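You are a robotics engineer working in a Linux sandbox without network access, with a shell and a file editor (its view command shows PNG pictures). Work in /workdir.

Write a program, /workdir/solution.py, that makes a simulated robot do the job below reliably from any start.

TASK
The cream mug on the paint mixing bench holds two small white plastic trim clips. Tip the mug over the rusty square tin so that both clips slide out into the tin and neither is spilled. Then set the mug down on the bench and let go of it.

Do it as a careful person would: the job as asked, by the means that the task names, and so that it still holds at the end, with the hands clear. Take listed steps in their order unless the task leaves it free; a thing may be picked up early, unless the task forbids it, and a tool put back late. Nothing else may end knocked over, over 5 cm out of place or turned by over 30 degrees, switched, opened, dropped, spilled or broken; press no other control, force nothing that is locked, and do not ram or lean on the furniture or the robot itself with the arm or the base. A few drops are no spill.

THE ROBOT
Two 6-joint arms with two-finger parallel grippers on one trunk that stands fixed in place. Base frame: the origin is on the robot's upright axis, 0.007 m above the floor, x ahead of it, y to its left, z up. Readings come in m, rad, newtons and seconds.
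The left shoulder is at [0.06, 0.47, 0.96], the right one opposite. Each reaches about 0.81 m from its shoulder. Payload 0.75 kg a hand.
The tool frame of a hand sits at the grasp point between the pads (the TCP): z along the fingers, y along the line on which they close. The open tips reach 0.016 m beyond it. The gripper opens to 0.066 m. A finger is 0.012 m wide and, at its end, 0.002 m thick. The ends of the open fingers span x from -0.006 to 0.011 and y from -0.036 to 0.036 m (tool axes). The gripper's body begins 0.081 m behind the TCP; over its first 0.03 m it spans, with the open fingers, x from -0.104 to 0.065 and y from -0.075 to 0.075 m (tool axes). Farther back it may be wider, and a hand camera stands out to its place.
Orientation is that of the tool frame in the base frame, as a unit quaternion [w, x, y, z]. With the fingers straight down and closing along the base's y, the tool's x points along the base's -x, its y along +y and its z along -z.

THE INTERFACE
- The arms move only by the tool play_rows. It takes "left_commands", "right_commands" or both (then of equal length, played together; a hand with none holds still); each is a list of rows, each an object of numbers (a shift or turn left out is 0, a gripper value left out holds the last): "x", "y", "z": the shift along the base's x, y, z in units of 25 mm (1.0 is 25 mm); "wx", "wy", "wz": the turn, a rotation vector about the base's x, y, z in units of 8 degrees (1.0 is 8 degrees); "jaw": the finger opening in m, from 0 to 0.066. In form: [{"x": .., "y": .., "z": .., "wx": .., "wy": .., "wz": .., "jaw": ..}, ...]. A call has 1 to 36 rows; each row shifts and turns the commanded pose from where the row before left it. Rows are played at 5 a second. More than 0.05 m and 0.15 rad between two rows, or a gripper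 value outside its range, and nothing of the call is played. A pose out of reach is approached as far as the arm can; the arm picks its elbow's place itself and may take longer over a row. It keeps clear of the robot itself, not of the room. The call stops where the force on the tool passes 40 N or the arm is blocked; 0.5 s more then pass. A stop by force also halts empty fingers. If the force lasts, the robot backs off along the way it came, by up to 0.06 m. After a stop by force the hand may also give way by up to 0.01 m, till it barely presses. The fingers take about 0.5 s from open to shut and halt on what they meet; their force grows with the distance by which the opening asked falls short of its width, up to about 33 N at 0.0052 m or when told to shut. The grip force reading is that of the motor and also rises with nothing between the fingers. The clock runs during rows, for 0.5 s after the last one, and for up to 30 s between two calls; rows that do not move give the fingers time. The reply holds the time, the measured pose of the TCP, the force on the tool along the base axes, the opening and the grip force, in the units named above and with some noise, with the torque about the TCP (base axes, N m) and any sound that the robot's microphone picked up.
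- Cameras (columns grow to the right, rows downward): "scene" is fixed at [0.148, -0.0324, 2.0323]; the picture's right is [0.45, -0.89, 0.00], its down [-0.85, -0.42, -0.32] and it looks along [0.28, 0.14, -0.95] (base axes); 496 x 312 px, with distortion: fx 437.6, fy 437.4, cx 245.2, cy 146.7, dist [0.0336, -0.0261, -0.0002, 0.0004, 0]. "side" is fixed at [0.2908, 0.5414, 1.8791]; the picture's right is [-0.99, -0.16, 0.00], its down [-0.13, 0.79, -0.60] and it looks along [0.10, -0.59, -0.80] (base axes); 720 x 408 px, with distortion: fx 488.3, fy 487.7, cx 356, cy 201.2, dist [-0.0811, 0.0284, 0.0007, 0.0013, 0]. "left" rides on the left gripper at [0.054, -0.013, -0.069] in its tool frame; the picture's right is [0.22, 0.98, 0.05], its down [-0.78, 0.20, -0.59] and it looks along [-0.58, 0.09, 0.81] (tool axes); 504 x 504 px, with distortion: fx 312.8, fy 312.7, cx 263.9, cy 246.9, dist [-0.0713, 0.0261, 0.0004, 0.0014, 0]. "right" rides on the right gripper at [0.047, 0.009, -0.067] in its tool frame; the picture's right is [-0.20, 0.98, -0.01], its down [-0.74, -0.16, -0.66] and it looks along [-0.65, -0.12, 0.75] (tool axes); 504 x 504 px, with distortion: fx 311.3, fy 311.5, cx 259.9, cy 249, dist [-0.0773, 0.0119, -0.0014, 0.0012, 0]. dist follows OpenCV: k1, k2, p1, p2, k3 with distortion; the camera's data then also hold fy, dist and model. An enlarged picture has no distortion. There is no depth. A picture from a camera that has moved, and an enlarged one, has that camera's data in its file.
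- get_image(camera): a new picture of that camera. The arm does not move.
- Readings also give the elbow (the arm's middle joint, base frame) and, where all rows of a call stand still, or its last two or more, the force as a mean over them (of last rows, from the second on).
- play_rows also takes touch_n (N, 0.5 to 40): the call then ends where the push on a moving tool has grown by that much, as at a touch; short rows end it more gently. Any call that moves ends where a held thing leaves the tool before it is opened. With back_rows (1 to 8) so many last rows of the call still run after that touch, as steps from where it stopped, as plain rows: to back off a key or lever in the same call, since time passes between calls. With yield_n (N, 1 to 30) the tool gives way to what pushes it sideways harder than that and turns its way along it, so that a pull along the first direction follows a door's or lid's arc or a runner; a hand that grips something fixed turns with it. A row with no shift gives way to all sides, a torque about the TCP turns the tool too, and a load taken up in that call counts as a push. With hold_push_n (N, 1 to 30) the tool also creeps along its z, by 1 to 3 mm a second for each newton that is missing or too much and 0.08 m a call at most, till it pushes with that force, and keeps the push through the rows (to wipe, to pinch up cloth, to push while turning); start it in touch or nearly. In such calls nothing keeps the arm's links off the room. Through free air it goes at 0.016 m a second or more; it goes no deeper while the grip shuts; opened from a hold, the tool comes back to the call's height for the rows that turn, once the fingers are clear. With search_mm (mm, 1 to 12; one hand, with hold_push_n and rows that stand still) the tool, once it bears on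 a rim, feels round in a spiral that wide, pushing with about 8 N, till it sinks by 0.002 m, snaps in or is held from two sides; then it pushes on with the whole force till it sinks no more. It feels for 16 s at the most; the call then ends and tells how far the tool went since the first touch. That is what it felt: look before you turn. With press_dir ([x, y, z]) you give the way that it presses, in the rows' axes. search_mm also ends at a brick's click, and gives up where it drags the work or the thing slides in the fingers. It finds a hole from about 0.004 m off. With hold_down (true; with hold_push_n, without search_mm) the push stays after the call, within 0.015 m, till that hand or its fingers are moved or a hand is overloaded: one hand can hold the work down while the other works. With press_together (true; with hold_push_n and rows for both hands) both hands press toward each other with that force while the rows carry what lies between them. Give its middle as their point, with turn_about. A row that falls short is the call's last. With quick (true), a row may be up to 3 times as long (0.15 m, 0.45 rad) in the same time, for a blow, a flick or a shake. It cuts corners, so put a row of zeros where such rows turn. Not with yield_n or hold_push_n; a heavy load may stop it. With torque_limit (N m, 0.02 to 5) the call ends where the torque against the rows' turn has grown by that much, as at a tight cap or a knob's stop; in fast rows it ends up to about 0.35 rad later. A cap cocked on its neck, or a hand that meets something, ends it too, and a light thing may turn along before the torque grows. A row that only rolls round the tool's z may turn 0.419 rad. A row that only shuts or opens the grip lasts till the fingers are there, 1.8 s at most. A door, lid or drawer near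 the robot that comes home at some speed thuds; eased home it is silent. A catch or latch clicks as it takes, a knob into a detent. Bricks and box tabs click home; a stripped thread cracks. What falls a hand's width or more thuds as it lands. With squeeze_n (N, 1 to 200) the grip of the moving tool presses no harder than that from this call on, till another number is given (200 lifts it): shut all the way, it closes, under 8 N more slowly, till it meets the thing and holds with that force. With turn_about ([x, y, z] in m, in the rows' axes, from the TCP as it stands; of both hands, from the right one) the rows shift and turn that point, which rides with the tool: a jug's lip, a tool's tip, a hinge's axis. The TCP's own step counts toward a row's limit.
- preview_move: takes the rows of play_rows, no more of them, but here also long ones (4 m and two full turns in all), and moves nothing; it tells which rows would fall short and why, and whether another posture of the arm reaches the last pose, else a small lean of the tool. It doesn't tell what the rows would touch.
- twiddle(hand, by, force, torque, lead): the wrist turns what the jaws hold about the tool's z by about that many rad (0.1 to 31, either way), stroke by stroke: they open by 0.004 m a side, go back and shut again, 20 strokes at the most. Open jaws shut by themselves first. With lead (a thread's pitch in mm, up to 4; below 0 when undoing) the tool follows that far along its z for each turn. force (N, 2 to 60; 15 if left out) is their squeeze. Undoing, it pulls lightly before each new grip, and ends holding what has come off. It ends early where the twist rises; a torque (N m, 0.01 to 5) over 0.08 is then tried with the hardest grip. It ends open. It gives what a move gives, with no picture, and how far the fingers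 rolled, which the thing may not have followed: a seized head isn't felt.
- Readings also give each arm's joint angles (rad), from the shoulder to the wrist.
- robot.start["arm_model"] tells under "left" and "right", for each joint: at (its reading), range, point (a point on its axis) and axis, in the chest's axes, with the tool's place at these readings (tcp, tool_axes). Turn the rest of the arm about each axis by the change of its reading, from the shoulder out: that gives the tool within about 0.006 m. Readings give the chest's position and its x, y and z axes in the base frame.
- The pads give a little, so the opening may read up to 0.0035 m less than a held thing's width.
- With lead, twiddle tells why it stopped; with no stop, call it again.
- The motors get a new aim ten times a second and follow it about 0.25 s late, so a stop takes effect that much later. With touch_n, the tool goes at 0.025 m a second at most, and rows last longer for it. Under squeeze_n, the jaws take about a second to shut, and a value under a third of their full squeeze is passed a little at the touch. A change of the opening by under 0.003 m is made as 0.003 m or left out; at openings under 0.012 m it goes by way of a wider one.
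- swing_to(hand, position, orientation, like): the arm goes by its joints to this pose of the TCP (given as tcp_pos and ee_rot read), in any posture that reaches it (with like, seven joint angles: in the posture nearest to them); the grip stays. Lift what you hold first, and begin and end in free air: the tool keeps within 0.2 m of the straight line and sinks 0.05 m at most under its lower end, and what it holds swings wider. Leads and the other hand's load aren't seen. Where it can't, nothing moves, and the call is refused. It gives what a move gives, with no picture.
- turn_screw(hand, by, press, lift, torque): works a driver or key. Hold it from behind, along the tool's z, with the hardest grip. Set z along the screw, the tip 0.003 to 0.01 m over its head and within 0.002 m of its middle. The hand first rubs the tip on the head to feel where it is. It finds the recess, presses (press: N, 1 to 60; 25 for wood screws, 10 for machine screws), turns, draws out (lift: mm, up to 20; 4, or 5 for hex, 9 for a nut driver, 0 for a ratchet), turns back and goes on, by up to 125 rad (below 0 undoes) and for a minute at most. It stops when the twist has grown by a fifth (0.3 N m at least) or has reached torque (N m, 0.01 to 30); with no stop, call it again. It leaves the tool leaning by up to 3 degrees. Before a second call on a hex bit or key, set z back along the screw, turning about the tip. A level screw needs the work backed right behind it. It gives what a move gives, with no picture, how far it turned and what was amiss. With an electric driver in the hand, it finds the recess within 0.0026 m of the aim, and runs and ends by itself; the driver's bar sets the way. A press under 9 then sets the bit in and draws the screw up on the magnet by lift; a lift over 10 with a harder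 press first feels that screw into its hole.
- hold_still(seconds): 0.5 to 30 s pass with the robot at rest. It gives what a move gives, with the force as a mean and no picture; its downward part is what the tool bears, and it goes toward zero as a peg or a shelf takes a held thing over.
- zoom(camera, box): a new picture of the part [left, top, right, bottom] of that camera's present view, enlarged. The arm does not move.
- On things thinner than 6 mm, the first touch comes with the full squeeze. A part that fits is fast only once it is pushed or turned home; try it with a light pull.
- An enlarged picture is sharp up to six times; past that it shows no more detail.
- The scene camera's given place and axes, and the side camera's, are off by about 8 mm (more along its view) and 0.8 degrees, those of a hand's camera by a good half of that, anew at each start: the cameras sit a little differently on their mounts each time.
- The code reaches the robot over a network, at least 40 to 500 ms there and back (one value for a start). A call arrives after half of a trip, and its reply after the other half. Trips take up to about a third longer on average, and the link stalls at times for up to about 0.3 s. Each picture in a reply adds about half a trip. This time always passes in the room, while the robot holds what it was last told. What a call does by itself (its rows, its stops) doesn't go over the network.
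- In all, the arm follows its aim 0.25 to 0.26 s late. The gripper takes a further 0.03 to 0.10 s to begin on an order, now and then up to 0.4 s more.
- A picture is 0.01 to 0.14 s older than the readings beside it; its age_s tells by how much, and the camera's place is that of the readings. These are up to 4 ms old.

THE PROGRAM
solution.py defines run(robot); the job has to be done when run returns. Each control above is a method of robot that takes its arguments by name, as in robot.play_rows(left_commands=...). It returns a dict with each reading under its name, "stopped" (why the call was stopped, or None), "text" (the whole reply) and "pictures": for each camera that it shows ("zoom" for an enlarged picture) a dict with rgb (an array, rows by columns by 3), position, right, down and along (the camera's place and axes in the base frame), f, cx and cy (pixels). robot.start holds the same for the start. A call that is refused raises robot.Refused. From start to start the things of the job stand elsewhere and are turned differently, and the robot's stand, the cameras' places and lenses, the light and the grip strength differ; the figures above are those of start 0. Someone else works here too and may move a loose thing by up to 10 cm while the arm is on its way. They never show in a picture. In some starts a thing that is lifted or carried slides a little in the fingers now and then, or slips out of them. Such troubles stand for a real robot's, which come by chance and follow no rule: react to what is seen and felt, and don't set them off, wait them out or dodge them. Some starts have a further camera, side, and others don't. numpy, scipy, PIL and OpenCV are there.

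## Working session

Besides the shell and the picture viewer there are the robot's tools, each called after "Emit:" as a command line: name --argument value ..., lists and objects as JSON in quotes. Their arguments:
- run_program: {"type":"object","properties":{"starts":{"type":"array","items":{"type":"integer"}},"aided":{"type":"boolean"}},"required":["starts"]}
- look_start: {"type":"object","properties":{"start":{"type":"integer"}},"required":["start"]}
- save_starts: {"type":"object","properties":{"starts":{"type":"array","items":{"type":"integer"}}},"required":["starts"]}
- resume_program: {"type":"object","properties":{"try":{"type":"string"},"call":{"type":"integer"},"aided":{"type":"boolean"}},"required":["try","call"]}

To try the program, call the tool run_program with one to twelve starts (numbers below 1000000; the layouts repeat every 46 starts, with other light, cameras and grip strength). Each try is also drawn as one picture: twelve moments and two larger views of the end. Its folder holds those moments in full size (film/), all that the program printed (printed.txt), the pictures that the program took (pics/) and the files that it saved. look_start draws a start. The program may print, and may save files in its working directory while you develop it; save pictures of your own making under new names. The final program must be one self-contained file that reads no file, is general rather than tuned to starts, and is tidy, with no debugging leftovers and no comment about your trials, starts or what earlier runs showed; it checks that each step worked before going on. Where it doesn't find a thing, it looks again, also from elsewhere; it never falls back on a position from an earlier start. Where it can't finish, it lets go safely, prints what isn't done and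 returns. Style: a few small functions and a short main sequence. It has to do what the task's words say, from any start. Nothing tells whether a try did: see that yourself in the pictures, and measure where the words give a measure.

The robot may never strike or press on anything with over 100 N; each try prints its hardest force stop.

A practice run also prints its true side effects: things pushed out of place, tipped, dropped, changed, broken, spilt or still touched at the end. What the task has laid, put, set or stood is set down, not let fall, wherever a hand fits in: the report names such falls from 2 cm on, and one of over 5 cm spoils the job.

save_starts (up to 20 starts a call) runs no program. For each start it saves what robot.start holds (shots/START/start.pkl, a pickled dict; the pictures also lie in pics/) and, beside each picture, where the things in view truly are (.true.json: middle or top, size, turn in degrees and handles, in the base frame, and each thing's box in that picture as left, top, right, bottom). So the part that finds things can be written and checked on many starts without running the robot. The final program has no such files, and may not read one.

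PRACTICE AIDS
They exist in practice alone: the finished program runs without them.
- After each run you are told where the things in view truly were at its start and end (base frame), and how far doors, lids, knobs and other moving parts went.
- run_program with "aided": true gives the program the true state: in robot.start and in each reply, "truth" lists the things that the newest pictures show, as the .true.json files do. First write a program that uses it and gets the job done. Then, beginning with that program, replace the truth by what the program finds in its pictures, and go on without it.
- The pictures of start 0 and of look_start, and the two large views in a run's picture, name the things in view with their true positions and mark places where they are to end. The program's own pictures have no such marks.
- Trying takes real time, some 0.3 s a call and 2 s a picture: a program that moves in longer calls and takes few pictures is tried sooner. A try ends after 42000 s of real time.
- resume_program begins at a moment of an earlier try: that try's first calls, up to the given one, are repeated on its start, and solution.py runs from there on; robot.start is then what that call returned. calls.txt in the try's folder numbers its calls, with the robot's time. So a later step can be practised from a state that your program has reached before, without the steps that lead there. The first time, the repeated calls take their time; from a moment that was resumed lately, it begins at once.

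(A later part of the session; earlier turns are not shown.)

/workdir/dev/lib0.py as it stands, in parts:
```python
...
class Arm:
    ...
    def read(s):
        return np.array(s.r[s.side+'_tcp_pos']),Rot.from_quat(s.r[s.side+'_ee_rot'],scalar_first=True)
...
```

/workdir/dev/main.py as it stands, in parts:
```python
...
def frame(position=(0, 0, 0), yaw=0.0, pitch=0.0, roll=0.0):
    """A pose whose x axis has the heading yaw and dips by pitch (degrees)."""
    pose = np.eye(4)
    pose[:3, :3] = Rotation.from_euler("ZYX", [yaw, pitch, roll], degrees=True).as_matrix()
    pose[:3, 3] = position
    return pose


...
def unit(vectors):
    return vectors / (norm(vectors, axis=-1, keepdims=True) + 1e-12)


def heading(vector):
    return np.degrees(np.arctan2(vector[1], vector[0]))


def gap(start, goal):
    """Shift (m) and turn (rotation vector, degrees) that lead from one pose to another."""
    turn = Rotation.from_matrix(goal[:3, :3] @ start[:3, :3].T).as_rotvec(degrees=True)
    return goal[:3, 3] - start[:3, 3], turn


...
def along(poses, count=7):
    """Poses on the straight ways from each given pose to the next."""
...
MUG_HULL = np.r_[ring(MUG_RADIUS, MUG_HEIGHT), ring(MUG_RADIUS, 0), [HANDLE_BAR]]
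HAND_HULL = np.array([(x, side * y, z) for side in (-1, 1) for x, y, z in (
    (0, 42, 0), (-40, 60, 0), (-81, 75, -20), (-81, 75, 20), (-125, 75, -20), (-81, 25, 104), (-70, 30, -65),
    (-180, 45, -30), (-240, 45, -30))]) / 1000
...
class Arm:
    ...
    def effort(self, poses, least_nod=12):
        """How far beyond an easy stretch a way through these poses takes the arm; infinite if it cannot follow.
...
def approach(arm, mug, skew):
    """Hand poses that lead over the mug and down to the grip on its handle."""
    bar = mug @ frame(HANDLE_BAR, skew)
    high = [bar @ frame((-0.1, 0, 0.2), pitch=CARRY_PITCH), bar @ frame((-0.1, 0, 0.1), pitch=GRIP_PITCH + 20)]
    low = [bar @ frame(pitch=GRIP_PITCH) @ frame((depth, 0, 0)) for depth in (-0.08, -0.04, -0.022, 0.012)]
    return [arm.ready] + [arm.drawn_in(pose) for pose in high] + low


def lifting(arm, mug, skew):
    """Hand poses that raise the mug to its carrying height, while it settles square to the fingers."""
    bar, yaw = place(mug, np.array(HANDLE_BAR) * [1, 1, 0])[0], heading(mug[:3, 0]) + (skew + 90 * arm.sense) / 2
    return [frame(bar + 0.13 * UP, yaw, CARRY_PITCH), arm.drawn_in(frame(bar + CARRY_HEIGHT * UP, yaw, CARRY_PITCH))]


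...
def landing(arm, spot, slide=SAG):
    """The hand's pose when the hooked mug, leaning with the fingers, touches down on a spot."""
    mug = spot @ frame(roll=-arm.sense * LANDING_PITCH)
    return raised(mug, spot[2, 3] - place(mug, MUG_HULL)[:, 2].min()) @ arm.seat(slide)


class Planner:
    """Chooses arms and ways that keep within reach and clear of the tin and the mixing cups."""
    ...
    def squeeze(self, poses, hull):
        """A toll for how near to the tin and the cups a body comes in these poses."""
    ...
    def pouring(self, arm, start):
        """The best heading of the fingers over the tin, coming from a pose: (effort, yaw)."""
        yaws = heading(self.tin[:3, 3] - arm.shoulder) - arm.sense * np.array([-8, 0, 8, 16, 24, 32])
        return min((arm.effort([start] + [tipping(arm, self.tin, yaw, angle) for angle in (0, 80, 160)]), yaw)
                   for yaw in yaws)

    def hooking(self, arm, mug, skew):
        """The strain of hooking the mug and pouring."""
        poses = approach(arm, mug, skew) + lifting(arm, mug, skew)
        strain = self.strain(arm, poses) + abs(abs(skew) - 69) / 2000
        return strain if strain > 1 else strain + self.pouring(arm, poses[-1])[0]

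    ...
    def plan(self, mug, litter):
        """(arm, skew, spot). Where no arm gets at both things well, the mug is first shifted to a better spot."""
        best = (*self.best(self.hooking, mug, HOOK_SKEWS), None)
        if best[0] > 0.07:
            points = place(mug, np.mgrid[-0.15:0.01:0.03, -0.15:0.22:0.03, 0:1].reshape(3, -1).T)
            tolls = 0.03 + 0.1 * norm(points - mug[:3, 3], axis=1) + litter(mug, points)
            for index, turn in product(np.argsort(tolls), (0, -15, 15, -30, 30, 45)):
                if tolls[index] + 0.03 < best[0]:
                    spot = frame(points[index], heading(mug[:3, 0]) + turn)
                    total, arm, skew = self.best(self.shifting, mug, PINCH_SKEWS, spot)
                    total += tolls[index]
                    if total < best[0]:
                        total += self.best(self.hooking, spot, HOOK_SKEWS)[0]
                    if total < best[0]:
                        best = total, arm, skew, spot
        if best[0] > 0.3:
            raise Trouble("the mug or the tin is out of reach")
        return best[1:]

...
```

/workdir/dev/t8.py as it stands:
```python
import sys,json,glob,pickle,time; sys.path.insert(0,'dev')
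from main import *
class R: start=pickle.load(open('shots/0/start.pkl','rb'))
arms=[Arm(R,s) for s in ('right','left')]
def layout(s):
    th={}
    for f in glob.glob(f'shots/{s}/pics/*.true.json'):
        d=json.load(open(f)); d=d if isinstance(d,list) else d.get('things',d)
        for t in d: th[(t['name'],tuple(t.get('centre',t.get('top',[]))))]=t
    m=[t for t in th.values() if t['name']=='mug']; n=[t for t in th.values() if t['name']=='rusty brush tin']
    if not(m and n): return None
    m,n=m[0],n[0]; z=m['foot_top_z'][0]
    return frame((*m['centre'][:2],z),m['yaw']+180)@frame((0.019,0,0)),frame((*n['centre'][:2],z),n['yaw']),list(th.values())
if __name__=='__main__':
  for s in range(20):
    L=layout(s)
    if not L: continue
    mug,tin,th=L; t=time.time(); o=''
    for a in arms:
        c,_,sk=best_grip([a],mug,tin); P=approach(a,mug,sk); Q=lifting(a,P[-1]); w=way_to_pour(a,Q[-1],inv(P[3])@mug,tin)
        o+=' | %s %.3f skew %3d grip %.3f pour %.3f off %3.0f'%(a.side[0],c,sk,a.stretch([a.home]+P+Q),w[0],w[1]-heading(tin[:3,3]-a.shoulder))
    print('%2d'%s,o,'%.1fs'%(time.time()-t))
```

```bash
cd /workdir && cat dev/dbg.py; echo ------; cat dev/g.py; echo ------; cat dev/t11.py
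```

```text
# ---- practice logging
import pickle as _pk, time as _time, traceback as _tb
np.set_printoptions(precision=1, suppress=True, linewidth=250)
_LOG = open('log.txt', 'w'); _DATA = []; _HELD = []; _LAST = {}
def _say(*a): print(*a, file=_LOG, flush=True)
def _six(T): return ' '.join('%.1f' % v for v in np.r_[T[:3, 3] * 1000, Rotation.from_matrix(T[:3, :3]).as_euler('ZYX', degrees=True)])
def _thing(r, n): return next((t for t in r.get('truth', []) if t['name'] == n), None)
def _enc(p): p = dict(p); p['rgb'] = cv2.imencode('.png', np.asarray(p['rgb']))[1]; return p
_fit = fit
def fit(view, thing, guesses, spread, *a, **k):
    s, p = _fit(view, thing, guesses, spread, *a, **k)
    who = _tb.extract_stack()[-2].name
    _say('  fit', len(_DATA), who, thing.name, '%.2f' % s, _six(p), '| off', _six(inv(guesses[0]) @ p))
    if who == 'sightings': _say('  SEEN %.2f T%.0f hand %s' % (s, tilt(p), _six(inv(p) @ _LAST['arm'].pose)))
    _DATA.append(dict(who=who, thing=thing.name, pic=_enc(view.picture), pose=view.pose, free=np.packbits(view.free > 0), guesses=guesses, spread=spread, k=k, score=s, found=p))
    return s, p
_play = Arm.play
def _played(self, rows):
    try: return _play(self, rows)
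    finally:
        r = self.reply; m = _thing(r, 'mug')
        who = [f.name for f in _tb.extract_stack() if f.name not in ('_played', 'shift', 'move', '_moved', 'go')][-1]
        _say(r['time'], self.side[0], who, len(rows), _six(self.pose), 'w %.1f/%.0f F %.0f e%.3f j%s' % (self.opening * 1000, r[self.side + '_gripper_force'], norm(r[self.side + '_contact_force']), self.effort([self.pose]*2), ','.join('%.0f' % v for v in np.degrees(r[self.side + '_joint angles'][-3:]))),
             (m['centre'], m['yaw'], m['tilt']) if m else '', 'STOP ' + r['stopped'][:70] if r['stopped'] else '', *[l for l in r['text'].split('\n') if 'sound' in l or 'heard' in l])
Arm.play = _played
_move = Arm.move
def _moved(self, *a, **k):
    _move(self, *a, **k)
    m, t = _thing(self.reply, 'mug'), _thing(self.reply, 'rusty brush tin') or _LAST.get('tin')
    _LAST['tin'] = t
    if self.slide is not None and m and t and m['tilt'] > 95:
        mug = self.mug; rim = place(mug, ring(MUG_RADIUS, MUG_HEIGHT))
        lip = rim[rim[:, 2].argmin()] + m['centre'] - place(mug, np.array([-0.019, 0, 0.0475]))[0] - t['centre'] - 0.0625 * UP
        u = unit(mug[:3, 2] * [1, 1, 0]); _say('  LIP T%d %.0f,%.0f,%.0f' % (m['tilt'], lip @ u * 1000, lip @ np.cross(UP, u) * 1000, lip[2] * 1000))
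Arm.move = _moved
_sightings = Eyes.sightings
def _sighted(self, arm):
    _LAST['arm'] = arm
    if _EXTRA:
        views = {c: self.close_up(c, arm.pose[:3, 3] - 0.06 * UP, 0.19) for c in self.fixed}; views['hand'] = arm.view()
        _HELD.append(dict(views={c: (_enc(v.picture), v.pose) for c, v in views.items() if v}, hand=arm.pose, side=arm.side, opening=arm.opening, truth=_thing(arm.reply, 'mug'), slide=arm.slide))
    return _sightings(self, arm)
Eyes.sightings = _sighted; _EXTRA = False
_run = run
def run(robot):
    try: _run(robot)
    finally: _pk.dump(_DATA, open('data.pkl', 'wb')); _pk.dump(_HELD, open('held.pkl', 'wb'))
------
"""grip history and aim of runs"""
import sys,glob,re
for r in sorted(sum([glob.glob('runs/'+a+('' if 'start' in a else '*')) for a in sys.argv[1:]],[])):
    L=open(r+'/log.txt').read().split('\n'); o=''; w=''; T='?'; last=''
    for l in L:
        p=l.split()
        if not p: continue
        if p[0]=='LIP': o+=' {%s %s}'%(p[1],p[2]); continue
        if p[0]=='SEEN': o+=' %s[%s %s/%s w%s]'%(who[:3],p[1][1:],p[2],T,w.split('/')[0]); continue
        if p[0]=='fit':
            if p[2]=='locate' and p[3]=='tin' and last: o+=' <%s>'%p[4][1:]
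            continue
        try: w=p[11]; who=p[2]
        except Exception: continue
        m=re.search(r', (\d+)\)',l); T=m.group(1) if m else '?'
        if who=='jaw' and float(w.split('/')[1])>5 and float(w.split('/')[0])>1: o+=' %sGRIP%s'%(p[1],w)
        if who!=last and who in('shift_mug','cameras'): o+=' '+who
        if who=='let_go' and m and T!='0': o+=' t'+T
        last=who
        if 'STOP' in l: o+=' STOP(%s:%s)'%(who,'left' if 'left the' in l else 'force' if 'force' in l else 'blocked')
        if 'heard' in l: o+=' %s'%('!'*l.count('thud'))
    print(r[5:],o,'\n    ',open(r+'/printed.txt').read().replace('\n',' / ').replace('The mug has been emptied over the tin and stands on the bench.','OK')[:400])
------
import sys; sys.path.insert(0,'dev')
from t8 import *
from multiprocessing import Pool
A={a.side:a for a in arms}
def one(s):
    L=layout(s)
    if not L: return ''
    class Rb:
        start=pickle.load(open(f'shots/{s}/start.pkl','rb'))
        def get_image(camera): return Rb.start
    mug,tin,th=L; t=time.time(); o='%2d'%(s%46); E=Eyes(Rb,A); cups=E.cups(mug); P=Planner(A,tin,cups); o+=str([c[:2].round(2).tolist() for c in cups] or '')
    for a in arms:
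        c,_,sk=Planner({0:a},tin,cups).best(P.hooking,mug,HOOK_SKEWS); o+=' %s %.3f %3d|'%(a.side[0],c,sk)
    try:
        a,sk,spot=P.plan(mug,E.litter); o+=' %s skew %d'%(a.side,sk)
        if spot is not None:
            o+=' %.3f'%P.shifting(a,mug,sk,spot)
            c,a,sk=P.best(P.hooking,spot,HOOK_SKEWS); o+=' spot %s turn %.0f lit %.3f tin %.3f then %s %d %.3f'%(np.round(gap(mug,spot)[0][:2],2),gap(mug,spot)[1][2],E.litter(mug,spot[None,:3,3])[0],norm(gap(spot,tin)[0]),a.side,sk,c); mug=spot
        e,y=P.pouring(a,lifting(a,mug,sk)[-1]); o+=' pour %.3f off %.0f'%(e,y-heading(tin[:3,3]-a.shoulder))
        class B(Arm): pose=tipping(a,tin,y,0)
        b=B(R,a.side); ls=P.landing_spot(b,mug,sk); o+=' land %.2f turn %.0f %.3f'%(gap(mug,ls)[0][1],gap(mug,ls)[1][2],P.strain(a,lifting(a,ls,90*a.sense)[::-1]+[landing(a,ls),]+approach(a,ls,90*a.sense)[::-1]))
    except Trouble as e: o+=str(e)
    return o+' %.1fs'%(time.time()-t)
if __name__=='__main__':
    for o in Pool(2).map(one,range(20) if len(sys.argv)<2 else sorted(int(x.split('/')[1]) for x in glob.glob('shots/*'))[20:]): print(o)
```

```bash
cd /workdir && sed -n 890,930p dev/main.py; cat dev/t8.py | head -60; ls dev view | head -100
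```

```text
        self.arm.swing(self.arm.home, 1)
        self.arm.jaw(OPEN)

    def handle_mug(self):
        """Take the mug, pour or only shift it, and whatever happens set it down and let go."""
        self.arm, self.skew, spot = self.planner.plan(self.mug, self.eyes.litter)
        way = None if spot is None else inv(self.mug) @ spot
        self.arm.swing(self.arm.ready, -1)
        try:
            self.take()
            if way is None:
                self.pour()
            else:
                self.shift_mug(way)
        finally:
            self.set_down()
            self.retire()


def run(robot):
    job = Job(robot)
    for _ in range(ATTEMPTS):
        try:
            job.look()
            if job.emptied:
                print("The mug has been emptied over the tin and stands on the bench.")
                return
            job.handle_mug()
        except (Trouble, robot.Refused) as trouble:
            print("Trouble:", trouble)
            if "no camera shows the mug" in str(trouble):
                break
    print("Not done:", "the mug is not seen standing on the bench." if job.emptied else "the clips are not in the tin.")
import sys,json,glob,pickle,time; sys.path.insert(0,'dev')
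from main import *
class R: start=pickle.load(open('shots/0/start.pkl','rb'))
arms=[Arm(R,s) for s in ('right','left')]
def layout(s):
    th={}
    for f in glob.glob(f'shots/{s}/pics/*.true.json'):
        d=json.load(open(f)); d=d if isinstance(d,list) else d.get('things',d)
        for t in d: th[(t['name'],tuple(t.get('centre',t.get('top',[]))))]=t
    m=[t for t in th.values() if t['name']=='mug']; n=[t for t in th.values() if t['name']=='rusty brush tin']
    if not(m and n): return None
    m,n=m[0],n[0]; z=m['foot_top_z'][0]
    return frame((*m['centre'][:2],z),m['yaw']+180)@frame((0.019,0,0)),frame((*n['centre'][:2],z),n['yaw']),list(th.values())
if __name__=='__main__':
  for s in range(20):
    L=layout(s)
    if not L: continue
    mug,tin,th=L; t=time.time(); o=''
    for a in arms:
        c,_,sk=best_grip([a],mug,tin); P=approach(a,mug,sk); Q=lifting(a,P[-1]); w=way_to_pour(a,Q[-1],inv(P[3])@mug,tin)
        o+=' | %s %.3f skew %3d grip %.3f pour %.3f off %3.0f'%(a.side[0],c,sk,a.stretch([a.home]+P+Q),w[0],w[1]-heading(tin[:3,3]-a.shoulder))
    print('%2d'%s,o,'%.1fs'%(time.time()-t))
dev:
c1.py
cam.py
dbg.py
exp1.py
exp2.py
exp3.py
exp4.py
exp5.py
exp6.py
exp7.py
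f1.py
f2.py
fits.pkl
g.py
h1.py
h2.py
k1.py
k2.py
lib0.py
main.py
main_v1.py
main_v2.py
main_v3.py
main_v4_pinch.py
main_v5.py
main_v6.py
main_v7.py
mont.py
ov.py
rect.py
show.py
summ.py
t1.py
t10.py
t11.py
t12.py
t13.py
t14.py
t15.py
t16.py
t17.py
t2.py
t3.py
t4.py
t5.py
t6.py
t7.py
t8.py
t9.py
tile.py
v1.py
vis.py

view:
a.png
b.png
cups.png
m1.png
m2.png
scene.png
side.png
```

```bash
cd /workdir && python3 dev/t11.py
```

```text
 0 r 9.022  76| l 1.028 -76| right skew 0 0.018 spot [-0.06  0.01] turn 45 lit 0.000 tin 0.154 then left -69 0.012 pour 0.005 off 16 land 0.00 turn 21 0.007 2.2s
 1 r 0.017  62| l inf -62| right skew 62 pour 0.007 off -24 land 0.00 turn -28 0.007 0.4s
 2 r inf  62| l 0.090 -62| left skew -12 0.013 spot [0. 0.] turn 15 lit 0.000 tin 0.338 then left -69 0.015 pour 0.006 off 0 land 0.02 turn 21 0.008 0.7s
 3[[0.69, -0.24]] r 0.320  62| l 2.721 -90| right skew 0 0.026 spot [-0.15 -0.03] turn 0 lit 0.000 tin 0.163 then left -62 0.024 pour 0.010 off 0 land 0.00 turn 28 0.212 6.8s

 5 r 0.017  76| l 1.066 -83| right skew 76 pour 0.006 off -32 land 0.00 turn -14 0.008 0.4s
 6 r 9.017  69| l 0.728 -76| right skew 0 0.007 spot [-0.06  0.03] turn 30 lit 0.000 tin 0.247 then left -69 0.020 pour 0.010 off 0 land 0.04 turn 31 0.045 3.1s
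 7 r 0.014  69| l 0.548 -83| right skew 69 pour 0.007 off -32 land 0.00 turn -21 0.007 0.5s
 8 r 9.019  69| l 0.454 -62| right skew 0 0.007 spot [-0.03  0.  ] turn 15 lit 0.000 tin 0.236 then left -76 0.023 pour 0.008 off 0 land 0.04 turn 14 0.033 0.9s
 9 r 0.020  76| l 1.003 -69| right skew 76 pour 0.008 off -16 land 0.00 turn -14 0.010 0.4s
10 r 0.017  69| l 0.986 -90| right skew 69 pour 0.010 off -8 land -0.02 turn -21 0.007 0.5s
11 r 0.014  69| l 0.441 -76| right skew 69 pour 0.007 off -24 land 0.00 turn -21 0.008 0.5s
12 r 9.018  69| l 0.017 -69| left skew -69 pour 0.007 off 0 land 0.04 turn 21 0.015 0.5s
13 r inf  62| l 0.413 -62| left skew -12 0.013 spot [-0.06  0.  ] turn -0 lit 0.000 tin 0.205 then left -69 0.014 pour 0.007 off 24 land 0.00 turn 21 0.008 2.2s
14 r 0.014  69| l 0.698 -69| right skew 69 pour 0.008 off -16 land 0.00 turn -21 0.008 0.5s
15[[0.66, -0.25]] r 1.109  76| l 9.084 -76| right skew 0 0.010 spot [-0.1   0.07] turn -15 lit 0.000 tin 0.261 then left -62 0.022 pour 0.008 off 0 land 0.04 turn 28 0.037 6.6s
16 r 0.152  69| l 1.805 -62| right skew 12 0.065 spot [-0.17 -0.05] turn 0 lit 0.000 tin 0.232 then left -69 0.018 pour 0.009 off 24 land 0.02 turn 21 0.059 7.1s
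17 r 0.035  69| l 0.589 -90| right skew 69 pour 0.028 off 0 land 0.00 turn -21 0.007 0.5s
18 r 0.014  69| l 1.253 -83| right skew 69 pour 0.007 off -24 land 0.00 turn -21 0.007 0.5s
19 r 9.024  76| l 0.995 -62| right skew 12 0.013 spot [-0.06 -0.02] turn 30 lit 0.000 tin 0.168 then left -62 0.017 pour 0.006 off 8 land 0.00 turn 28 0.008 2.5s
```

View /workdir/shots/3/pics/000_side.png

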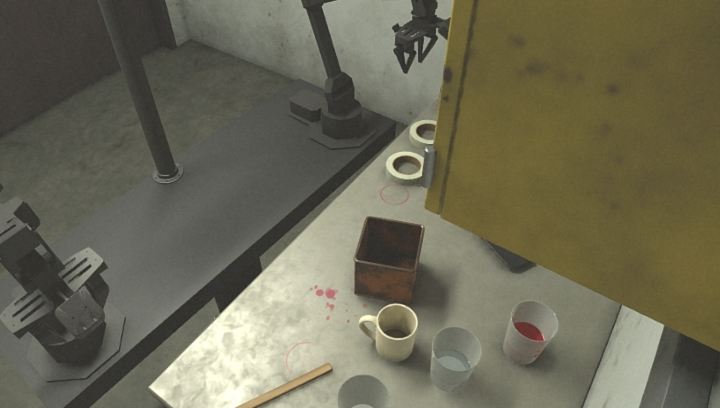

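```bash
cd /workdir && ls shots/3/pics; cat shots/3/pics/*side*.true.json | head -c 3000
```

```text
000_left.json
000_left.png
000_left.true.json
000_right.json
000_right.png
000_right.true.json
000_scene.json
000_scene.png
000_scene.true.json
000_side.json
000_side.png
000_side.true.json
{"time_s": 0.0, "things": [{"name": "mug", "centre": [0.614, -0.076, 0.93], "size": [0.116, 0.078, 0.095], "yaw": -158.0, "tilt": 0, "foot_top_z": [0.882, 0.977], "handles": [[0.564, -0.096, 0.938]], "box": [359, 304, 418, 362]}, {"name": "rusty brush tin", "centre": [0.52, 0.061, 0.945], "size": [0.124, 0.124, 0.125], "yaw": -65.0, "tilt": 0, "foot_top_z": [0.882, 1.007], "box": [354, 216, 425, 305]}, {"name": "trim clip", "centre": [0.619, -0.074, 0.898], "size": [0.018, 0.018, 0.017], "yaw": -68.0, "tilt": 0, "foot_top_z": [0.889, 0.907]}, {"name": "trim clip", "centre": [0.643, -0.065, 0.898], "size": [0.018, 0.018, 0.017], "yaw": -68.0, "tilt": 0, "foot_top_z": [0.889, 0.907]}, {"name": "masking tape roll", "centre": [0.329, 0.542, 0.895], "size": [0.107, 0.112, 0.025], "yaw": -51.0, "tilt": 0, "foot_top_z": [0.882, 0.907], "box": [409, 120, 437, 150]}, {"name": "masking tape roll", "centre": [0.358, 0.381, 0.895], "size": [0.107, 0.112, 0.025], "yaw": -120.0, "tilt": 0, "foot_top_z": [0.882, 0.907], "box": [386, 152, 424, 186]}, {"name": "spray gun cup", "centre": [0.303, 0.716, 0.94], "size": [0.078, 0.078, 0.115], "yaw": -99.0, "tilt": 0, "foot_top_z": [0.882, 0.997]}, {"name": "spray gun cup", "centre": [0.443, 0.723, 0.94], "size": [0.078, 0.078, 0.115], "yaw": -100.0, "tilt": 0, "foot_top_z": [0.882, 0.997]}, {"name": "kitchen scale tare button", "centre": [0.573, 0.346, 0.901], "handles": [[0.573, 0.346, 0.903]], "moves": "slides", "axis": [0.0, 0.0, -1.0], "now": -0.0, "shut_open":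 [0.0, 0.002]}, {"name": "stirring stick", "centre": [0.519, -0.277, 0.886], "size": [0.2, 0.018, 0.008], "yaw": -114.0, "tilt": 0, "foot_top_z": [0.882, 0.89], "box": [234, 362, 333, 417]}, {"name": "mixing bench middle drawer", "centre": [0.432, 0.562, 0.743], "handles": [[0.25, 0.552, 0.769]], "moves": "slides", "axis": [-1.0, -0.05, 0.0], "now": 0.0, "shut_open": [0.0, 0.336]}]}
```

```bash
cd /workdir && cp dev/main.py dev/main_v8.py && python3 - <<'E'
s=open('dev/main.py').read()
old='''        """The strain of hooking the mug and pouring."""
        poses = approach(arm, mug, skew) + lifting(arm, mug, skew)
        strain = self.strain(arm, poses) + abs(abs(skew) - 69) / 2000
        return strain if strain > 1 else strain + self.pouring(arm, poses[-1])[0]
'''
new='''        """The strain of hooking the mug, pouring and standing it there again."""
        poses = approach(arm, mug, skew) + lifting(arm, mug, skew)
        strain = self.strain(arm, poses) + abs(abs(skew) - 69) / 2000
        if strain > 1:
            return strain
        return strain + self.pouring(arm, poses[-1])[0]
'''
assert old in s
E
cat > dev/t18.py <<'E'
import sys; sys.path.insert(0,'dev')
from t8 import *
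A={a.side:a for a in arms}
mug,tin,th=layout(3)
cups=[np.array([0.69,-0.24,0.882])]
P=Planner(A,tin,cups); a=A['left']
spot=frame(mug[:3,3]+[-0.15,-0.03,0],heading(mug[:3,0]))
print(spot[:3,3],heading(spot[:3,0]),tin[:3,3])
for sk in (-62,-69,-76): print(sk,P.hooking(a,spot,sk))
for turn in range(-40,41,10):
  for sh in (0,0.04,0.08):
    away=unit(gap(tin,spot)[0]*[1,1,0])
    ls=frame(spot[:3,3]+sh*away,heading(spot[:3,0])+28+turn)
    way=lifting(a,ls,-90)[::-1]+[landing(a,ls)]+approach(a,ls,-90)[::-1]
    print(turn,sh,'eff %.3f sq %.3f land %.3f mug %.3f'%(a.effort(way,18),P.squeeze(along(way),HAND_HULL),P.squeeze(landing(a,ls),HAND_HULL),P.squeeze(ls,1.3*MUG_HULL)))
E
python3 dev/t18.py
```

```text
[ 0.48161649 -0.09888247  0.882     ] 22.0 [0.52  0.061 0.882]
-62 0.02669017968336025
-69 inf
-76 inf
-40 0 eff 0.030 sq 0.368 land 0.164 mug 0.010
-40 0.04 eff 0.133 sq 0.090 land 0.003 mug 0.000
-40 0.08 eff 0.748 sq 0.000 land 0.000 mug 0.000
-30 0 eff inf sq 0.032 land 0.012 mug 0.010
-30 0.04 eff inf sq 0.000 land 0.000 mug 0.000
-30 0.08 eff inf sq 0.000 land 0.000 mug 0.000
-20 0 eff inf sq 0.000 land 0.000 mug 0.017
-20 0.04 eff inf sq 0.000 land 0.000 mug 0.000
-20 0.08 eff inf sq 0.000 land 0.000 mug 0.000
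-10 0 eff inf sq 0.000 land 0.000 mug 0.010
-10 0.04 eff inf sq 0.000 land 0.000 mug 0.000
-10 0.08 eff inf sq 0.000 land 0.000 mug 0.000
0 0 eff 0.222 sq 0.000 land 0.000 mug 0.010
0 0.04 eff 9.008 sq 0.000 land 0.000 mug 0.000
0 0.08 eff 9.007 sq 0.000 land 0.000 mug 0.000
10 0 eff 9.007 sq 0.000 land 0.000 mug 0.017
10 0.04 eff 9.007 sq 0.000 land 0.000 mug 0.000
10 0.08 eff 9.007 sq 0.000 land 0.000 mug 0.000
20 0 eff 9.007 sq 0.000 land 0.000 mug 0.010
20 0.04 eff 9.007 sq 0.000 land 0.000 mug 0.000
20 0.08 eff 9.007 sq 0.000 land 0.000 mug 0.000
30 0 eff 9.007 sq 0.000 land 0.000 mug 0.010
30 0.04 eff 9.007 sq 0.000 land 0.000 mug 0.000
30 0.08 eff 9.007 sq 0.000 land 0.000 mug 0.000
40 0 eff 9.007 sq 0.000 land 0.000 mug 0.017
40 0.04 eff 9.007 sq 0.000 land 0.000 mug 0.000
40 0.08 eff 9.007 sq 0.000 land 0.000 mug 0.000
```

```bash
cd /workdir && sed -i 's/total += self.best(self.hooking, spot, HOOK_SKEWS)\[0\]/total += self.best(self.hooking, spot, HOOK_SKEWS[1:-1])[0]/' dev/main.py && python3 dev/t11.py && python3 dev/t11.py x
```

```text
 0 r 9.022  76| l 1.028 -76| right skew 0 0.018 spot [-0.06  0.01] turn 45 lit 0.000 tin 0.154 then left -69 0.012 pour 0.005 off 16 land 0.00 turn 21 0.007 2.0s
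 1 r 0.017  62| l inf -62| right skew 62 pour 0.007 off -24 land 0.00 turn -28 0.007 0.5s
 2 r inf  62| l 0.090 -62| left skew -12 0.013 spot [0. 0.] turn 15 lit 0.000 tin 0.338 then left -69 0.015 pour 0.006 off 0 land 0.02 turn 21 0.008 0.7s
 3[[0.69, -0.24]] r 0.320  62| l 2.721 -90| right skew 0 0.025 spot [-0.06 -0.02] turn 0 lit 0.000 tin 0.162 then right 69 0.053 pour 0.046 off 0 land 0.00 turn -21 0.007 6.6s

 5 r 0.017  76| l 1.066 -83| right skew 76 pour 0.006 off -32 land 0.00 turn -14 0.008 0.4s
 6 r 9.017  69| l 0.728 -76| right skew 0 0.007 spot [-0.06  0.03] turn 30 lit 0.000 tin 0.247 then left -69 0.020 pour 0.010 off 0 land 0.04 turn 31 0.045 2.5s
 7 r 0.014  69| l 0.548 -83| right skew 69 pour 0.007 off -32 land 0.00 turn -21 0.007 0.5s
 8 r 9.019  69| l 0.454 -62| right skew 0 0.007 spot [-0.03  0.  ] turn 15 lit 0.000 tin 0.236 then left -76 0.023 pour 0.008 off 0 land 0.04 turn 14 0.033 0.8s
 9 r 0.020  76| l 1.003 -69| right skew 76 pour 0.008 off -16 land 0.00 turn -14 0.010 0.4s
10 r 0.017  69| l 0.986 -90| right skew 69 pour 0.010 off -8 land -0.02 turn -21 0.007 0.5s
11 r 0.014  69| l 0.441 -76| right skew 69 pour 0.007 off -24 land 0.00 turn -21 0.008 0.5s
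12 r 9.018  69| l 0.017 -69| left skew -69 pour 0.007 off 0 land 0.04 turn 21 0.015 0.5s
13 r inf  62| l 0.413 -62| left skew -12 0.013 spot [-0.06  0.  ] turn -0 lit 0.000 tin 0.205 then left -69 0.014 pour 0.007 off 24 land 0.00 turn 21 0.008 1.8s
14 r 0.014  69| l 0.698 -69| right skew 69 pour 0.008 off -16 land 0.00 turn -21 0.008 0.5s
15[[0.66, -0.25]] r 1.109  76| l 9.084 -76| right skew 0 0.010 spot [-0.13  0.07] turn -15 lit 0.000 tin 0.271 then left -69 0.016 pour 0.008 off 0 land 0.04 turn 21 0.014 5.9s
16 r 0.152  69| l 1.805 -62| right skew 12 0.065 spot [-0.17 -0.05] turn 0 lit 0.000 tin 0.232 then left -69 0.018 pour 0.009 off 24 land 0.02 turn 21 0.059 6.0s
17 r 0.035  69| l 0.589 -90| right skew 69 pour 0.028 off 0 land 0.00 turn -21 0.007 0.4s
18 r 0.014  69| l 1.253 -83| right skew 69 pour 0.007 off -24 land 0.00 turn -21 0.007 0.5s
19 r 9.024  76| l 0.995 -62| right skew 12 0.013 spot [-0.06 -0.02] turn 30 lit 0.000 tin 0.168 then left -62 0.017 pour 0.006 off 8 land 0.00 turn 28 0.008 2.1s
 0 r 9.022  76| l 1.028 -76| right skew 0 0.018 spot [-0.06  0.01] turn 45 lit 0.000 tin 0.154 then left -69 0.012 pour 0.005 off 16 land 0.00 turn 21 0.007 1.9s
 1 r 0.017  62| l inf -62| right skew 62 pour 0.007 off -24 land 0.00 turn -28 0.007 0.4s
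 2 r inf  62| l 0.090 -62| left skew -12 0.013 spot [0. 0.] turn 15 lit 0.000 tin 0.338 then left -69 0.015 pour 0.006 off 0 land 0.02 turn 21 0.008 0.6s
 3[[0.68, -0.22], [0.68, -0.24]] r 0.501  62| l 2.721 -90| right skew 0 0.025 spot [-0.07  0.01] turn 0 lit 0.000 tin 0.132 then right 69 0.053 pour 0.046 off 0 land -0.02 turn -21 0.007 6.2s

 5 r 0.017  76| l 1.066 -83| right skew 76 pour 0.006 off -32 land 0.00 turn -14 0.008 0.4s
 6 r 9.017  69| l 0.728 -76| right skew 0 0.007 spot [-0.06  0.03] turn 30 lit 0.000 tin 0.247 then left -69 0.020 pour 0.010 off 0 land 0.04 turn 31 0.045 2.4s
 7 r 0.014  69| l 0.548 -83| right skew 69 pour 0.007 off -32 land 0.00 turn -21 0.007 0.5s
 8 r 9.019  69| l 0.454 -62| right skew 0 0.007 spot [-0.03  0.  ] turn 15 lit 0.000 tin 0.236 then left -76 0.023 pour 0.008 off 0 land 0.04 turn 14 0.033 0.8s
 9 r 0.020  76| l 1.003 -69| right skew 76 pour 0.008 off -16 land 0.00 turn -14 0.010 0.5s
10 r 0.017  69| l 0.986 -90| right skew 69 pour 0.010 off -8 land -0.02 turn -21 0.007 0.5s
11 r 0.014  69| l 0.441 -76| right skew 69 pour 0.007 off -24 land 0.00 turn -21 0.008 0.5s
12 r 9.018  69| l 0.017 -69| left skew -69 pour 0.007 off 0 land 0.04 turn 21 0.015 0.5s
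13 r inf  62| l 0.413 -62| left skew -12 0.013 spot [-0.06  0.  ] turn -0 lit 0.000 tin 0.205 then left -69 0.014 pour 0.007 off 24 land 0.00 turn 21 0.008 1.8s
14 r 0.014  69| l 0.698 -69| right skew 69 pour 0.008 off -16 land 0.00 turn -21 0.008 0.5s
15[[0.69, -0.27], [0.67, -0.26]] r 1.124  83| l 9.084 -76| right skew 0 0.007 spot [-0.13  0.07] turn -15 lit 0.000 tin 0.271 then left -69 0.016 pour 0.008 off 0 land 0.04 turn 21 0.014 5.8s
16 r 0.152  69| l 1.805 -62| right skew 12 0.065 spot [-0.17 -0.05] turn 0 lit 0.000 tin 0.232 then left -69 0.018 pour 0.009 off 24 land 0.02 turn 21 0.059 6.7s
17 r 0.035  69| l 0.589 -90| right skew 69 pour 0.028 off 0 land 0.00 turn -21 0.007 0.5s
18 r 0.014  69| l 1.253 -83| right skew 69 pour 0.007 off -24 land 0.00 turn -21 0.007 0.5s
19 r 9.024  76| l 0.995 -62| right skew 12 0.013 spot [-0.06 -0.02] turn 30 lit 0.000 tin 0.168 then left -62 0.017 pour 0.006 off 8 land 0.00 turn 28 0.008 2.4s
```

```bash
cd /workdir && cat dev/main.py dev/dbg.py > solution.py && python3 -c "import ast;ast.parse(open('solution.py').read())"
```

```text
(no output)
```

Emit:
run_program --starts '[3,4,9,12,14,15,16,17]' --aided true

```text
start 3: the program ran to its end; ended at 218 s after 142 calls; force stops 0; side effects: none; picture: runs/022_start3/film.png
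truly, at the start (base frame, m): mug middle [0.614, -0.076, 0.93], turned -158.0 degrees; rusty brush tin middle [0.52, 0.061, 0.945], turned -65.0 degrees; trim clip middle [0.619, -0.074, 0.898], turned -68.0 degrees; trim clip middle [0.643, -0.065, 0.898], turned -68.0 degrees; masking tape roll middle [0.329, 0.542, 0.895], turned -51.0 degrees; masking tape roll middle [0.358, 0.381, 0.895], turned -120.0 degrees; spray gun cup middle [0.303, 0.716, 0.94], turned -99.0 degrees; spray gun cup middle [0.443, 0.723, 0.94], turned -100.0 degrees; kitchen scale tare button middle [0.573, 0.346, 0.901], slid to -0.0 (shut 0.0, open 0.002); stirring stick middle [0.519, -0.277, 0.886], turned -114.0 degrees; mixing bench middle drawer middle [0.432, 0.562, 0.743], slid to 0.0 (shut 0.0, open 0.336)
truly, at the end (base frame, m): mug middle [0.547, -0.071, 0.93], turned 175.0 degrees; rusty brush tin middle [0.52, 0.061, 0.945], turned -65.0 degrees; trim clip middle [0.513, 0.08, 0.891], turned -173.0 degrees; trim clip middle [0.464, 0.091, 0.891], turned 172.0 degrees; masking tape roll middle [0.329, 0.542, 0.895], turned -51.0 degrees; masking tape roll middle [0.358, 0.381, 0.895], turned -120.0 degrees; spray gun cup middle [0.303, 0.716, 0.94], turned -99.0 degrees; spray gun cup middle [0.443, 0.723, 0.94], turned -100.0 degrees; kitchen scale tare button middle [0.573, 0.346, 0.901], slid to -0.0 (shut 0.0, open 0.002); stirring stick middle [0.519, -0.277, 0.886], turned -114.0 degrees; mixing bench middle drawer middle [0.432, 0.562, 0.743], slid to 0.0 (shut 0.0, open 0.336)
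truly, parts that move: kitchen scale tare button slides from 0 (shut) to 2 (open) mm: -0 at the start, -0 to -0 on the way, -0 at the end; mixing bench middle drawer slides from 0 (shut) to 336 (open) mm: 0 at the start, 0 to 0 on the way, 0 at the end; mixing bench right drawer slides from 0 (shut) to 336 (open) mm: 58.6 at the start, 58.6 to 58.6 on the way, 58.6 at the end
The mug has been emptied over the tin and stands on the bench.

start 4: the program ran to its end; ended at 418 s after 258 calls; force stops 0; side effects: none; picture: runs/022_start4/film.png
truly, at the start (base frame, m): 
truly, at the end (base frame, m): 
Trouble: the left hand did not get to its goal
The mug has been emptied over the tin and stands on the bench.

start 9: the program ran to its end; ended at 117 s after 92 calls; force stops 0; side effects: none; picture: runs/022_start9/film.png
truly, at the start (base frame, m): mug middle [0.455, -0.114, 0.936], turned 164.0 degrees; rusty brush tin middle [0.46, 0.053, 0.951], turned -110.0 degrees; trim clip middle [0.459, -0.115, 0.904], turned -106.0 degrees; trim clip middle [0.484, -0.122, 0.904], turned -106.0 degrees; masking tape roll middle [0.333, 0.462, 0.901], turned -91.0 degrees; spray gun cup middle [0.334, 0.617, 0.946], turned -105.0 degrees; masking tape roll middle [0.331, 0.292, 0.901], turned -103.0 degrees; spray gun cup middle [0.473, 0.609, 0.946], turned -106.0 degrees; stirring stick middle [0.345, -0.25, 0.892], turned -94.0 degrees; engine enamel tin middle [0.351, 0.761, 0.937], turned -107.0 degrees; gun washer start button middle [0.575, 0.643, 0.958], slid to -0.0 (shut 0.0, open 0.004); mixing cup middle [0.602, -0.327, 0.944], turned -131.0 degrees; mixing bench middle drawer middle [0.446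, 0.45, 0.749], slid to 0.0 (shut 0.0, open 0.336)
truly, at the end (base frame, m): mug middle [0.474, -0.079, 0.936], turned 150.0 degrees; rusty brush tin middle [0.46, 0.053, 0.951], turned -110.0 degrees; trim clip middle [0.464, -0.002, 0.897], turned -60.0 degrees; trim clip middle [0.417, 0.071, 0.897], turned 33.0 degrees; masking tape roll middle [0.333, 0.462, 0.901], turned -91.0 degrees; spray gun cup middle [0.334, 0.617, 0.946], turned -105.0 degrees; masking tape roll middle [0.331, 0.292, 0.901], turned -103.0 degrees; spray gun cup middle [0.473, 0.609, 0.946], turned -106.0 degrees; stirring stick middle [0.345, -0.25, 0.892], turned -94.0 degrees; engine enamel tin middle [0.351, 0.761, 0.937], turned -107.0 degrees; gun washer start button middle [0.575, 0.643, 0.958], slid to -0.0 (shut 0.0, open 0.004); mixing cup middle [0.602, -0.327, 0.944], turned -131.0 degrees; mixing bench middle drawer middle [0.446, 0.45, 0.749], slid to 0.0 (shut 0.0, open 0.336)
truly, parts that move: gun washer start button slides from 0 (shut) to 4 (open) mm: -0 at the start, -0 to -0 on the way, -0 at the end; mixing bench middle drawer slides from 0 (shut) to 336 (open) mm: 0 at the start, 0 to 0 on the way, 0 at the end; mixing bench right drawer slides from 0 (shut) to 336 (open) mm: 0 at the start, 0 to 0 on the way, 0 at the end; kitchen scale tare button slides from 0 (shut) to 2 (open) mm: -0 at the start, -0 to -0 on the way, -0 at the end
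The mug has been emptied over the tin and stands on the bench.

start 12: the program ran to its end; ended at 127 s after 82 calls; force stops 0; side effects: none; picture: runs/022_start12/film.png
truly, at the start (base frame, m): mug middle [0.468, -0.112, 0.928], turned 175.0 degrees; rusty brush tin middle [0.563, 0.181, 0.943], turned 93.0 degrees; masking tape roll middle [0.364, 0.532, 0.933], turned 106.0 degrees; masking tape roll middle [0.405, 0.342, 0.933], turned -55.0 degrees; spray gun cup middle [0.351, 0.685, 0.938], turned -100.0 degrees; spray gun cup middle [0.49, 0.691, 0.938], turned -101.0 degrees; stirring stick middle [0.432, -0.254, 0.884], turned -57.0 degrees; engine enamel tin middle [0.355, 0.831, 0.929], turned -101.0 degrees; gun washer start button middle [0.588, 0.735, 0.95], slid to -0.0 (shut 0.0, open 0.004)
truly, at the end (base frame, m): mug middle [0.483, -0.113, 0.928], turned -169.0 degrees; rusty brush tin middle [0.563, 0.181, 0.943], turned 93.0 degrees; trim clip middle [0.596, 0.232, 0.891], turned -142.0 degrees; masking tape roll middle [0.364, 0.532, 0.933], turned 106.0 degrees; masking tape roll middle [0.405, 0.342, 0.933], turned -55.0 degrees; spray gun cup middle [0.351, 0.685, 0.938], turned -100.0 degrees; spray gun cup middle [0.49, 0.691, 0.938], turned -101.0 degrees; stirring stick middle [0.432, -0.254, 0.884], turned -57.0 degrees; engine enamel tin middle [0.355, 0.831, 0.929], turned -101.0 degrees; gun washer start button middle [0.588, 0.735, 0.95], slid to -0.0 (shut 0.0, open 0.004)
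truly, parts that move: gun washer start button slides from 0 (shut) to 4 (open) mm: -0 at the start, -0 to -0 on the way, -0 at the end; kitchen scale tare button slides from 0 (shut) to 2 (open) mm: -0 at the start, -0 to -0 on the way, -0 at the end; mixing bench right drawer slides from 0 (shut) to 336 (open) mm: 0 at the start, 0 to 0 on the way, 0 at the end
The mug has been emptied over the tin and stands on the bench.

start 14: the program ran to its end; ended at 132 s after 87 calls; force stops 0; side effects: none; picture: runs/022_start14/film.png
truly, at the start (base frame, m): mug middle [0.465, -0.142, 0.926], turned 172.0 degrees; rusty brush tin middle [0.397, 0.102, 0.941], turned 112.0 degrees; trim clip middle [0.47, -0.143, 0.894], turned -98.0 degrees; trim clip middle [0.496, -0.147, 0.894], turned -98.0 degrees; masking tape roll middle [0.404, 0.512, 0.891], turned -93.0 degrees; spray gun cup middle [0.409, 0.667, 0.936], turned -107.0 degrees; stirring stick middle [0.41, -0.324, 0.882], turned -73.0 degrees; masking tape roll middle [0.448, 0.336, 0.891], turned -110.0 degrees; mixing cup middle [0.58, -0.328, 0.933], turned -135.0 degrees; spray gun cup middle [0.548, 0.655, 0.936], turned -108.0 degrees; engine enamel tin middle [0.43, 0.811, 0.927], turned -108.0 degrees
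truly, at the end (base frame, m): mug middle [0.474, -0.106, 0.926], turned 152.0 degrees; rusty brush tin middle [0.397, 0.102, 0.941], turned 112.0 degrees; trim clip middle [0.344, 0.118, 0.889], turned 130.0 degrees; masking tape roll middle [0.404, 0.512, 0.891], turned -93.0 degrees; spray gun cup middle [0.409, 0.667, 0.936], turned -107.0 degrees; stirring stick middle [0.41, -0.324, 0.882], turned -73.0 degrees; masking tape roll middle [0.448, 0.336, 0.891], turned -110.0 degrees; mixing cup middle [0.58, -0.328, 0.933], turned -135.0 degrees; spray gun cup middle [0.548, 0.655, 0.936], turned -108.0 degrees; engine enamel tin middle [0.43, 0.811, 0.927], turned -108.0 degrees
truly, parts that move: mixing bench right drawer slides from 0 (shut) to 336 (open) mm: 0 at the start, 0 to 0 on the way, 0 at the end; kitchen scale tare button slides from 0 (shut) to 2 (open) mm: -0 at the start, -0 to -0 on the way, -0 at the end
The mug has been emptied over the tin and stands on the bench.

start 15: the program ran to its end; ended at 253 s after 153 calls; force stops 0; side effects: none; picture: runs/022_start15/film.png
truly, at the start (base frame, m): mug middle [0.637, -0.155, 0.931], turned -170.0 degrees; rusty brush tin middle [0.584, 0.18, 0.946], turned -165.0 degrees; trim clip middle [0.642, -0.154, 0.899], turned -80.0 degrees; trim clip middle [0.667, -0.15, 0.899], turned -80.0 degrees; masking tape roll middle [0.395, 0.479, 0.896], turned -85.0 degrees; spray gun cup middle [0.38, 0.633, 0.941], turned -99.0 degrees; masking tape roll middle [0.41, 0.309, 0.936], turned 173.0 degrees; spray gun cup middle [0.519, 0.639, 0.941], turned -100.0 degrees; stirring stick middle [0.536, -0.321, 0.887], turned -75.0 degrees; engine enamel tin middle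 [0.382, 0.778, 0.932], turned -101.0 degrees; gun washer start button middle [0.617, 0.684, 0.953], slid to -0.0 (shut 0.0, open 0.004); mixing bench middle drawer middle [0.459, 0.476, 0.744], slid to 0.0502 (shut 0.0, open 0.336)
truly, at the end (base frame, m): mug middle [0.511, -0.096, 0.931], turned -169.0 degrees; rusty brush tin middle [0.584, 0.18, 0.946], turned -165.0 degrees; trim clip middle [0.581, 0.197, 0.892], turned -176.0 degrees; trim clip middle [0.626, 0.174, 0.894], turned 132.0 degrees; masking tape roll middle [0.395, 0.479, 0.896], turned -85.0 degrees; spray gun cup middle [0.38, 0.633, 0.941], turned -99.0 degrees; masking tape roll middle [0.41, 0.309, 0.936], turned 173.0 degrees; spray gun cup middle [0.519, 0.639, 0.941], turned -100.0 degrees; stirring stick middle [0.536, -0.321, 0.887], turned -75.0 degrees; engine enamel tin middle [0.382, 0.778, 0.932], turned -101.0 degrees; mixing bench middle drawer middle [0.459, 0.476, 0.744], slid to 0.0502 (shut 0.0, open 0.336)
truly, parts that move: gun washer start button slides from 0 (shut) to 4 (open) mm: -0 at the start, -0 to -0 on the way, -0 at the end; mixing bench middle drawer slides from 0 (shut) to 336 (open) mm: 50.2 at the start, 50.2 to 50.2 on the way, 50.2 at the end; mixing bench right drawer slides from 0 (shut) to 336 (open) mm: 0 at the start, 0 to 0 on the way, 0 at the end; kitchen scale tare button slides from 0 (shut) to 2 (open) mm: -0 at the start, -0 to -0 on the way, -0 at the end
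The mug has been emptied over the tin and stands on the bench.

start 16: the program ran to its end; ended at 256 s after 165 calls; force stops 0; side effects: none; picture: runs/022_start16/film.png
truly, at the start (base frame, m): mug middle [0.593, -0.093, 0.934], turned 166.0 degrees; rusty brush tin middle [0.545, 0.06, 0.949], turned 165.0 degrees; trim clip middle [0.597, -0.094, 0.902], turned -104.0 degrees; trim clip middle [0.623, -0.1, 0.902], turned -104.0 degrees; masking tape roll middle [0.406, 0.516, 0.94], turned -77.0 degrees; masking tape roll middle [0.411, 0.345, 0.94], turned -11.0 degrees; spray gun cup middle [0.401, 0.67, 0.944], turned -103.0 degrees; spray gun cup middle [0.541, 0.668, 0.944], turned -104.0 degrees; stirring stick middle [0.523, -0.284, 0.891], turned -62.0 degrees; engine enamel tin middle [0.413, 0.815, 0.936], turned -104.0 degrees
truly, at the end (base frame, m): mug middle [0.443, -0.14, 0.934], turned -172.0 degrees; rusty brush tin middle [0.545, 0.06, 0.949], turned 165.0 degrees; trim clip middle [0.512, 0.118, 0.895], turned 133.0 degrees; trim clip middle [0.551, 0.107, 0.895], turned -97.0 degrees; masking tape roll middle [0.406, 0.516, 0.94], turned -77.0 degrees; masking tape roll middle [0.411, 0.345, 0.94], turned -11.0 degrees; spray gun cup middle [0.401, 0.67, 0.944], turned -103.0 degrees; spray gun cup middle [0.541, 0.668, 0.944], turned -104.0 degrees; stirring stick middle [0.523, -0.284, 0.891], turned -62.0 degrees; engine enamel tin middle [0.413, 0.815, 0.936], turned -104.0 degrees; mixing bench middle drawer middle [0.481, 0.508, 0.747], slid to 0.0385 (shut 0.0, open 0.336)
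truly, parts that move: mixing bench right drawer slides from 0 (shut) to 336 (open) mm: 0 at the start, 0 to 0 on the way, 0 at the end; kitchen scale tare button slides from 0 (shut) to 2 (open) mm: -0 at the start, -0 to -0 on the way, -0 at the end; mixing bench middle drawer slides from 0 (shut) to 336 (open) mm: 38.5 at the start, 38.5 to 38.5 on the way, 38.5 at the end
The mug has been emptied over the tin and stands on the bench.

start 17: the program ran to its end; ended at 112 s after 86 calls; force stops 0; side effects: none; picture: runs/022_start17/film.png
truly, at the start (base frame, m): mug middle [0.489, -0.12, 0.922], turned -175.0 degrees; rusty brush tin middle [0.408, 0.132, 0.937], turned 20.0 degrees; trim clip middle [0.494, -0.12, 0.89], turned -85.0 degrees; trim clip middle [0.52, -0.118, 0.89], turned -85.0 degrees; masking tape roll middle [0.387, 0.492, 0.887], turned -89.0 degrees; spray gun cup middle [0.383, 0.646, 0.932], turned -103.0 degrees; masking tape roll middle [0.41, 0.354, 0.887], turned -69.0 degrees; stirring stick middle [0.387, -0.254, 0.878], turned -81.0 degrees; spray gun cup middle [0.522, 0.643, 0.932], turned -104.0 degrees; engine enamel tin middle [0.395, 0.791, 0.923], turned -105.0 degrees; gun washer start button middle [0.622, 0.681, 0.944], slid to -0.0 (shut 0.0, open 0.004)
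truly, at the end (base frame, m): mug middle [0.494, -0.088, 0.922], turned 179.0 degrees; rusty brush tin middle [0.408, 0.132, 0.937], turned 20.0 degrees; trim clip middle [0.44, 0.19, 0.883], turned 20.0 degrees; trim clip middle [0.462, 0.12, 0.883], turned -52.0 degrees; masking tape roll middle [0.387, 0.492, 0.887], turned -89.0 degrees; spray gun cup middle [0.383, 0.646, 0.932], turned -103.0 degrees; masking tape roll middle [0.41, 0.354, 0.887], turned -69.0 degrees; stirring stick middle [0.387, -0.254, 0.878], turned -81.0 degrees; spray gun cup middle [0.522, 0.643, 0.932], turned -104.0 degrees; engine enamel tin middle [0.395, 0.791, 0.923], turned -105.0 degrees; gun washer start button middle [0.622, 0.681, 0.944], slid to -0.0 (shut 0.0, open 0.004)
truly, parts that move: gun washer start button slides from 0 (shut) to 4 (open) mm: -0 at the start, -0 to -0 on the way, -0 at the end
The mug has been emptied over the tin and stands on the bench.
```

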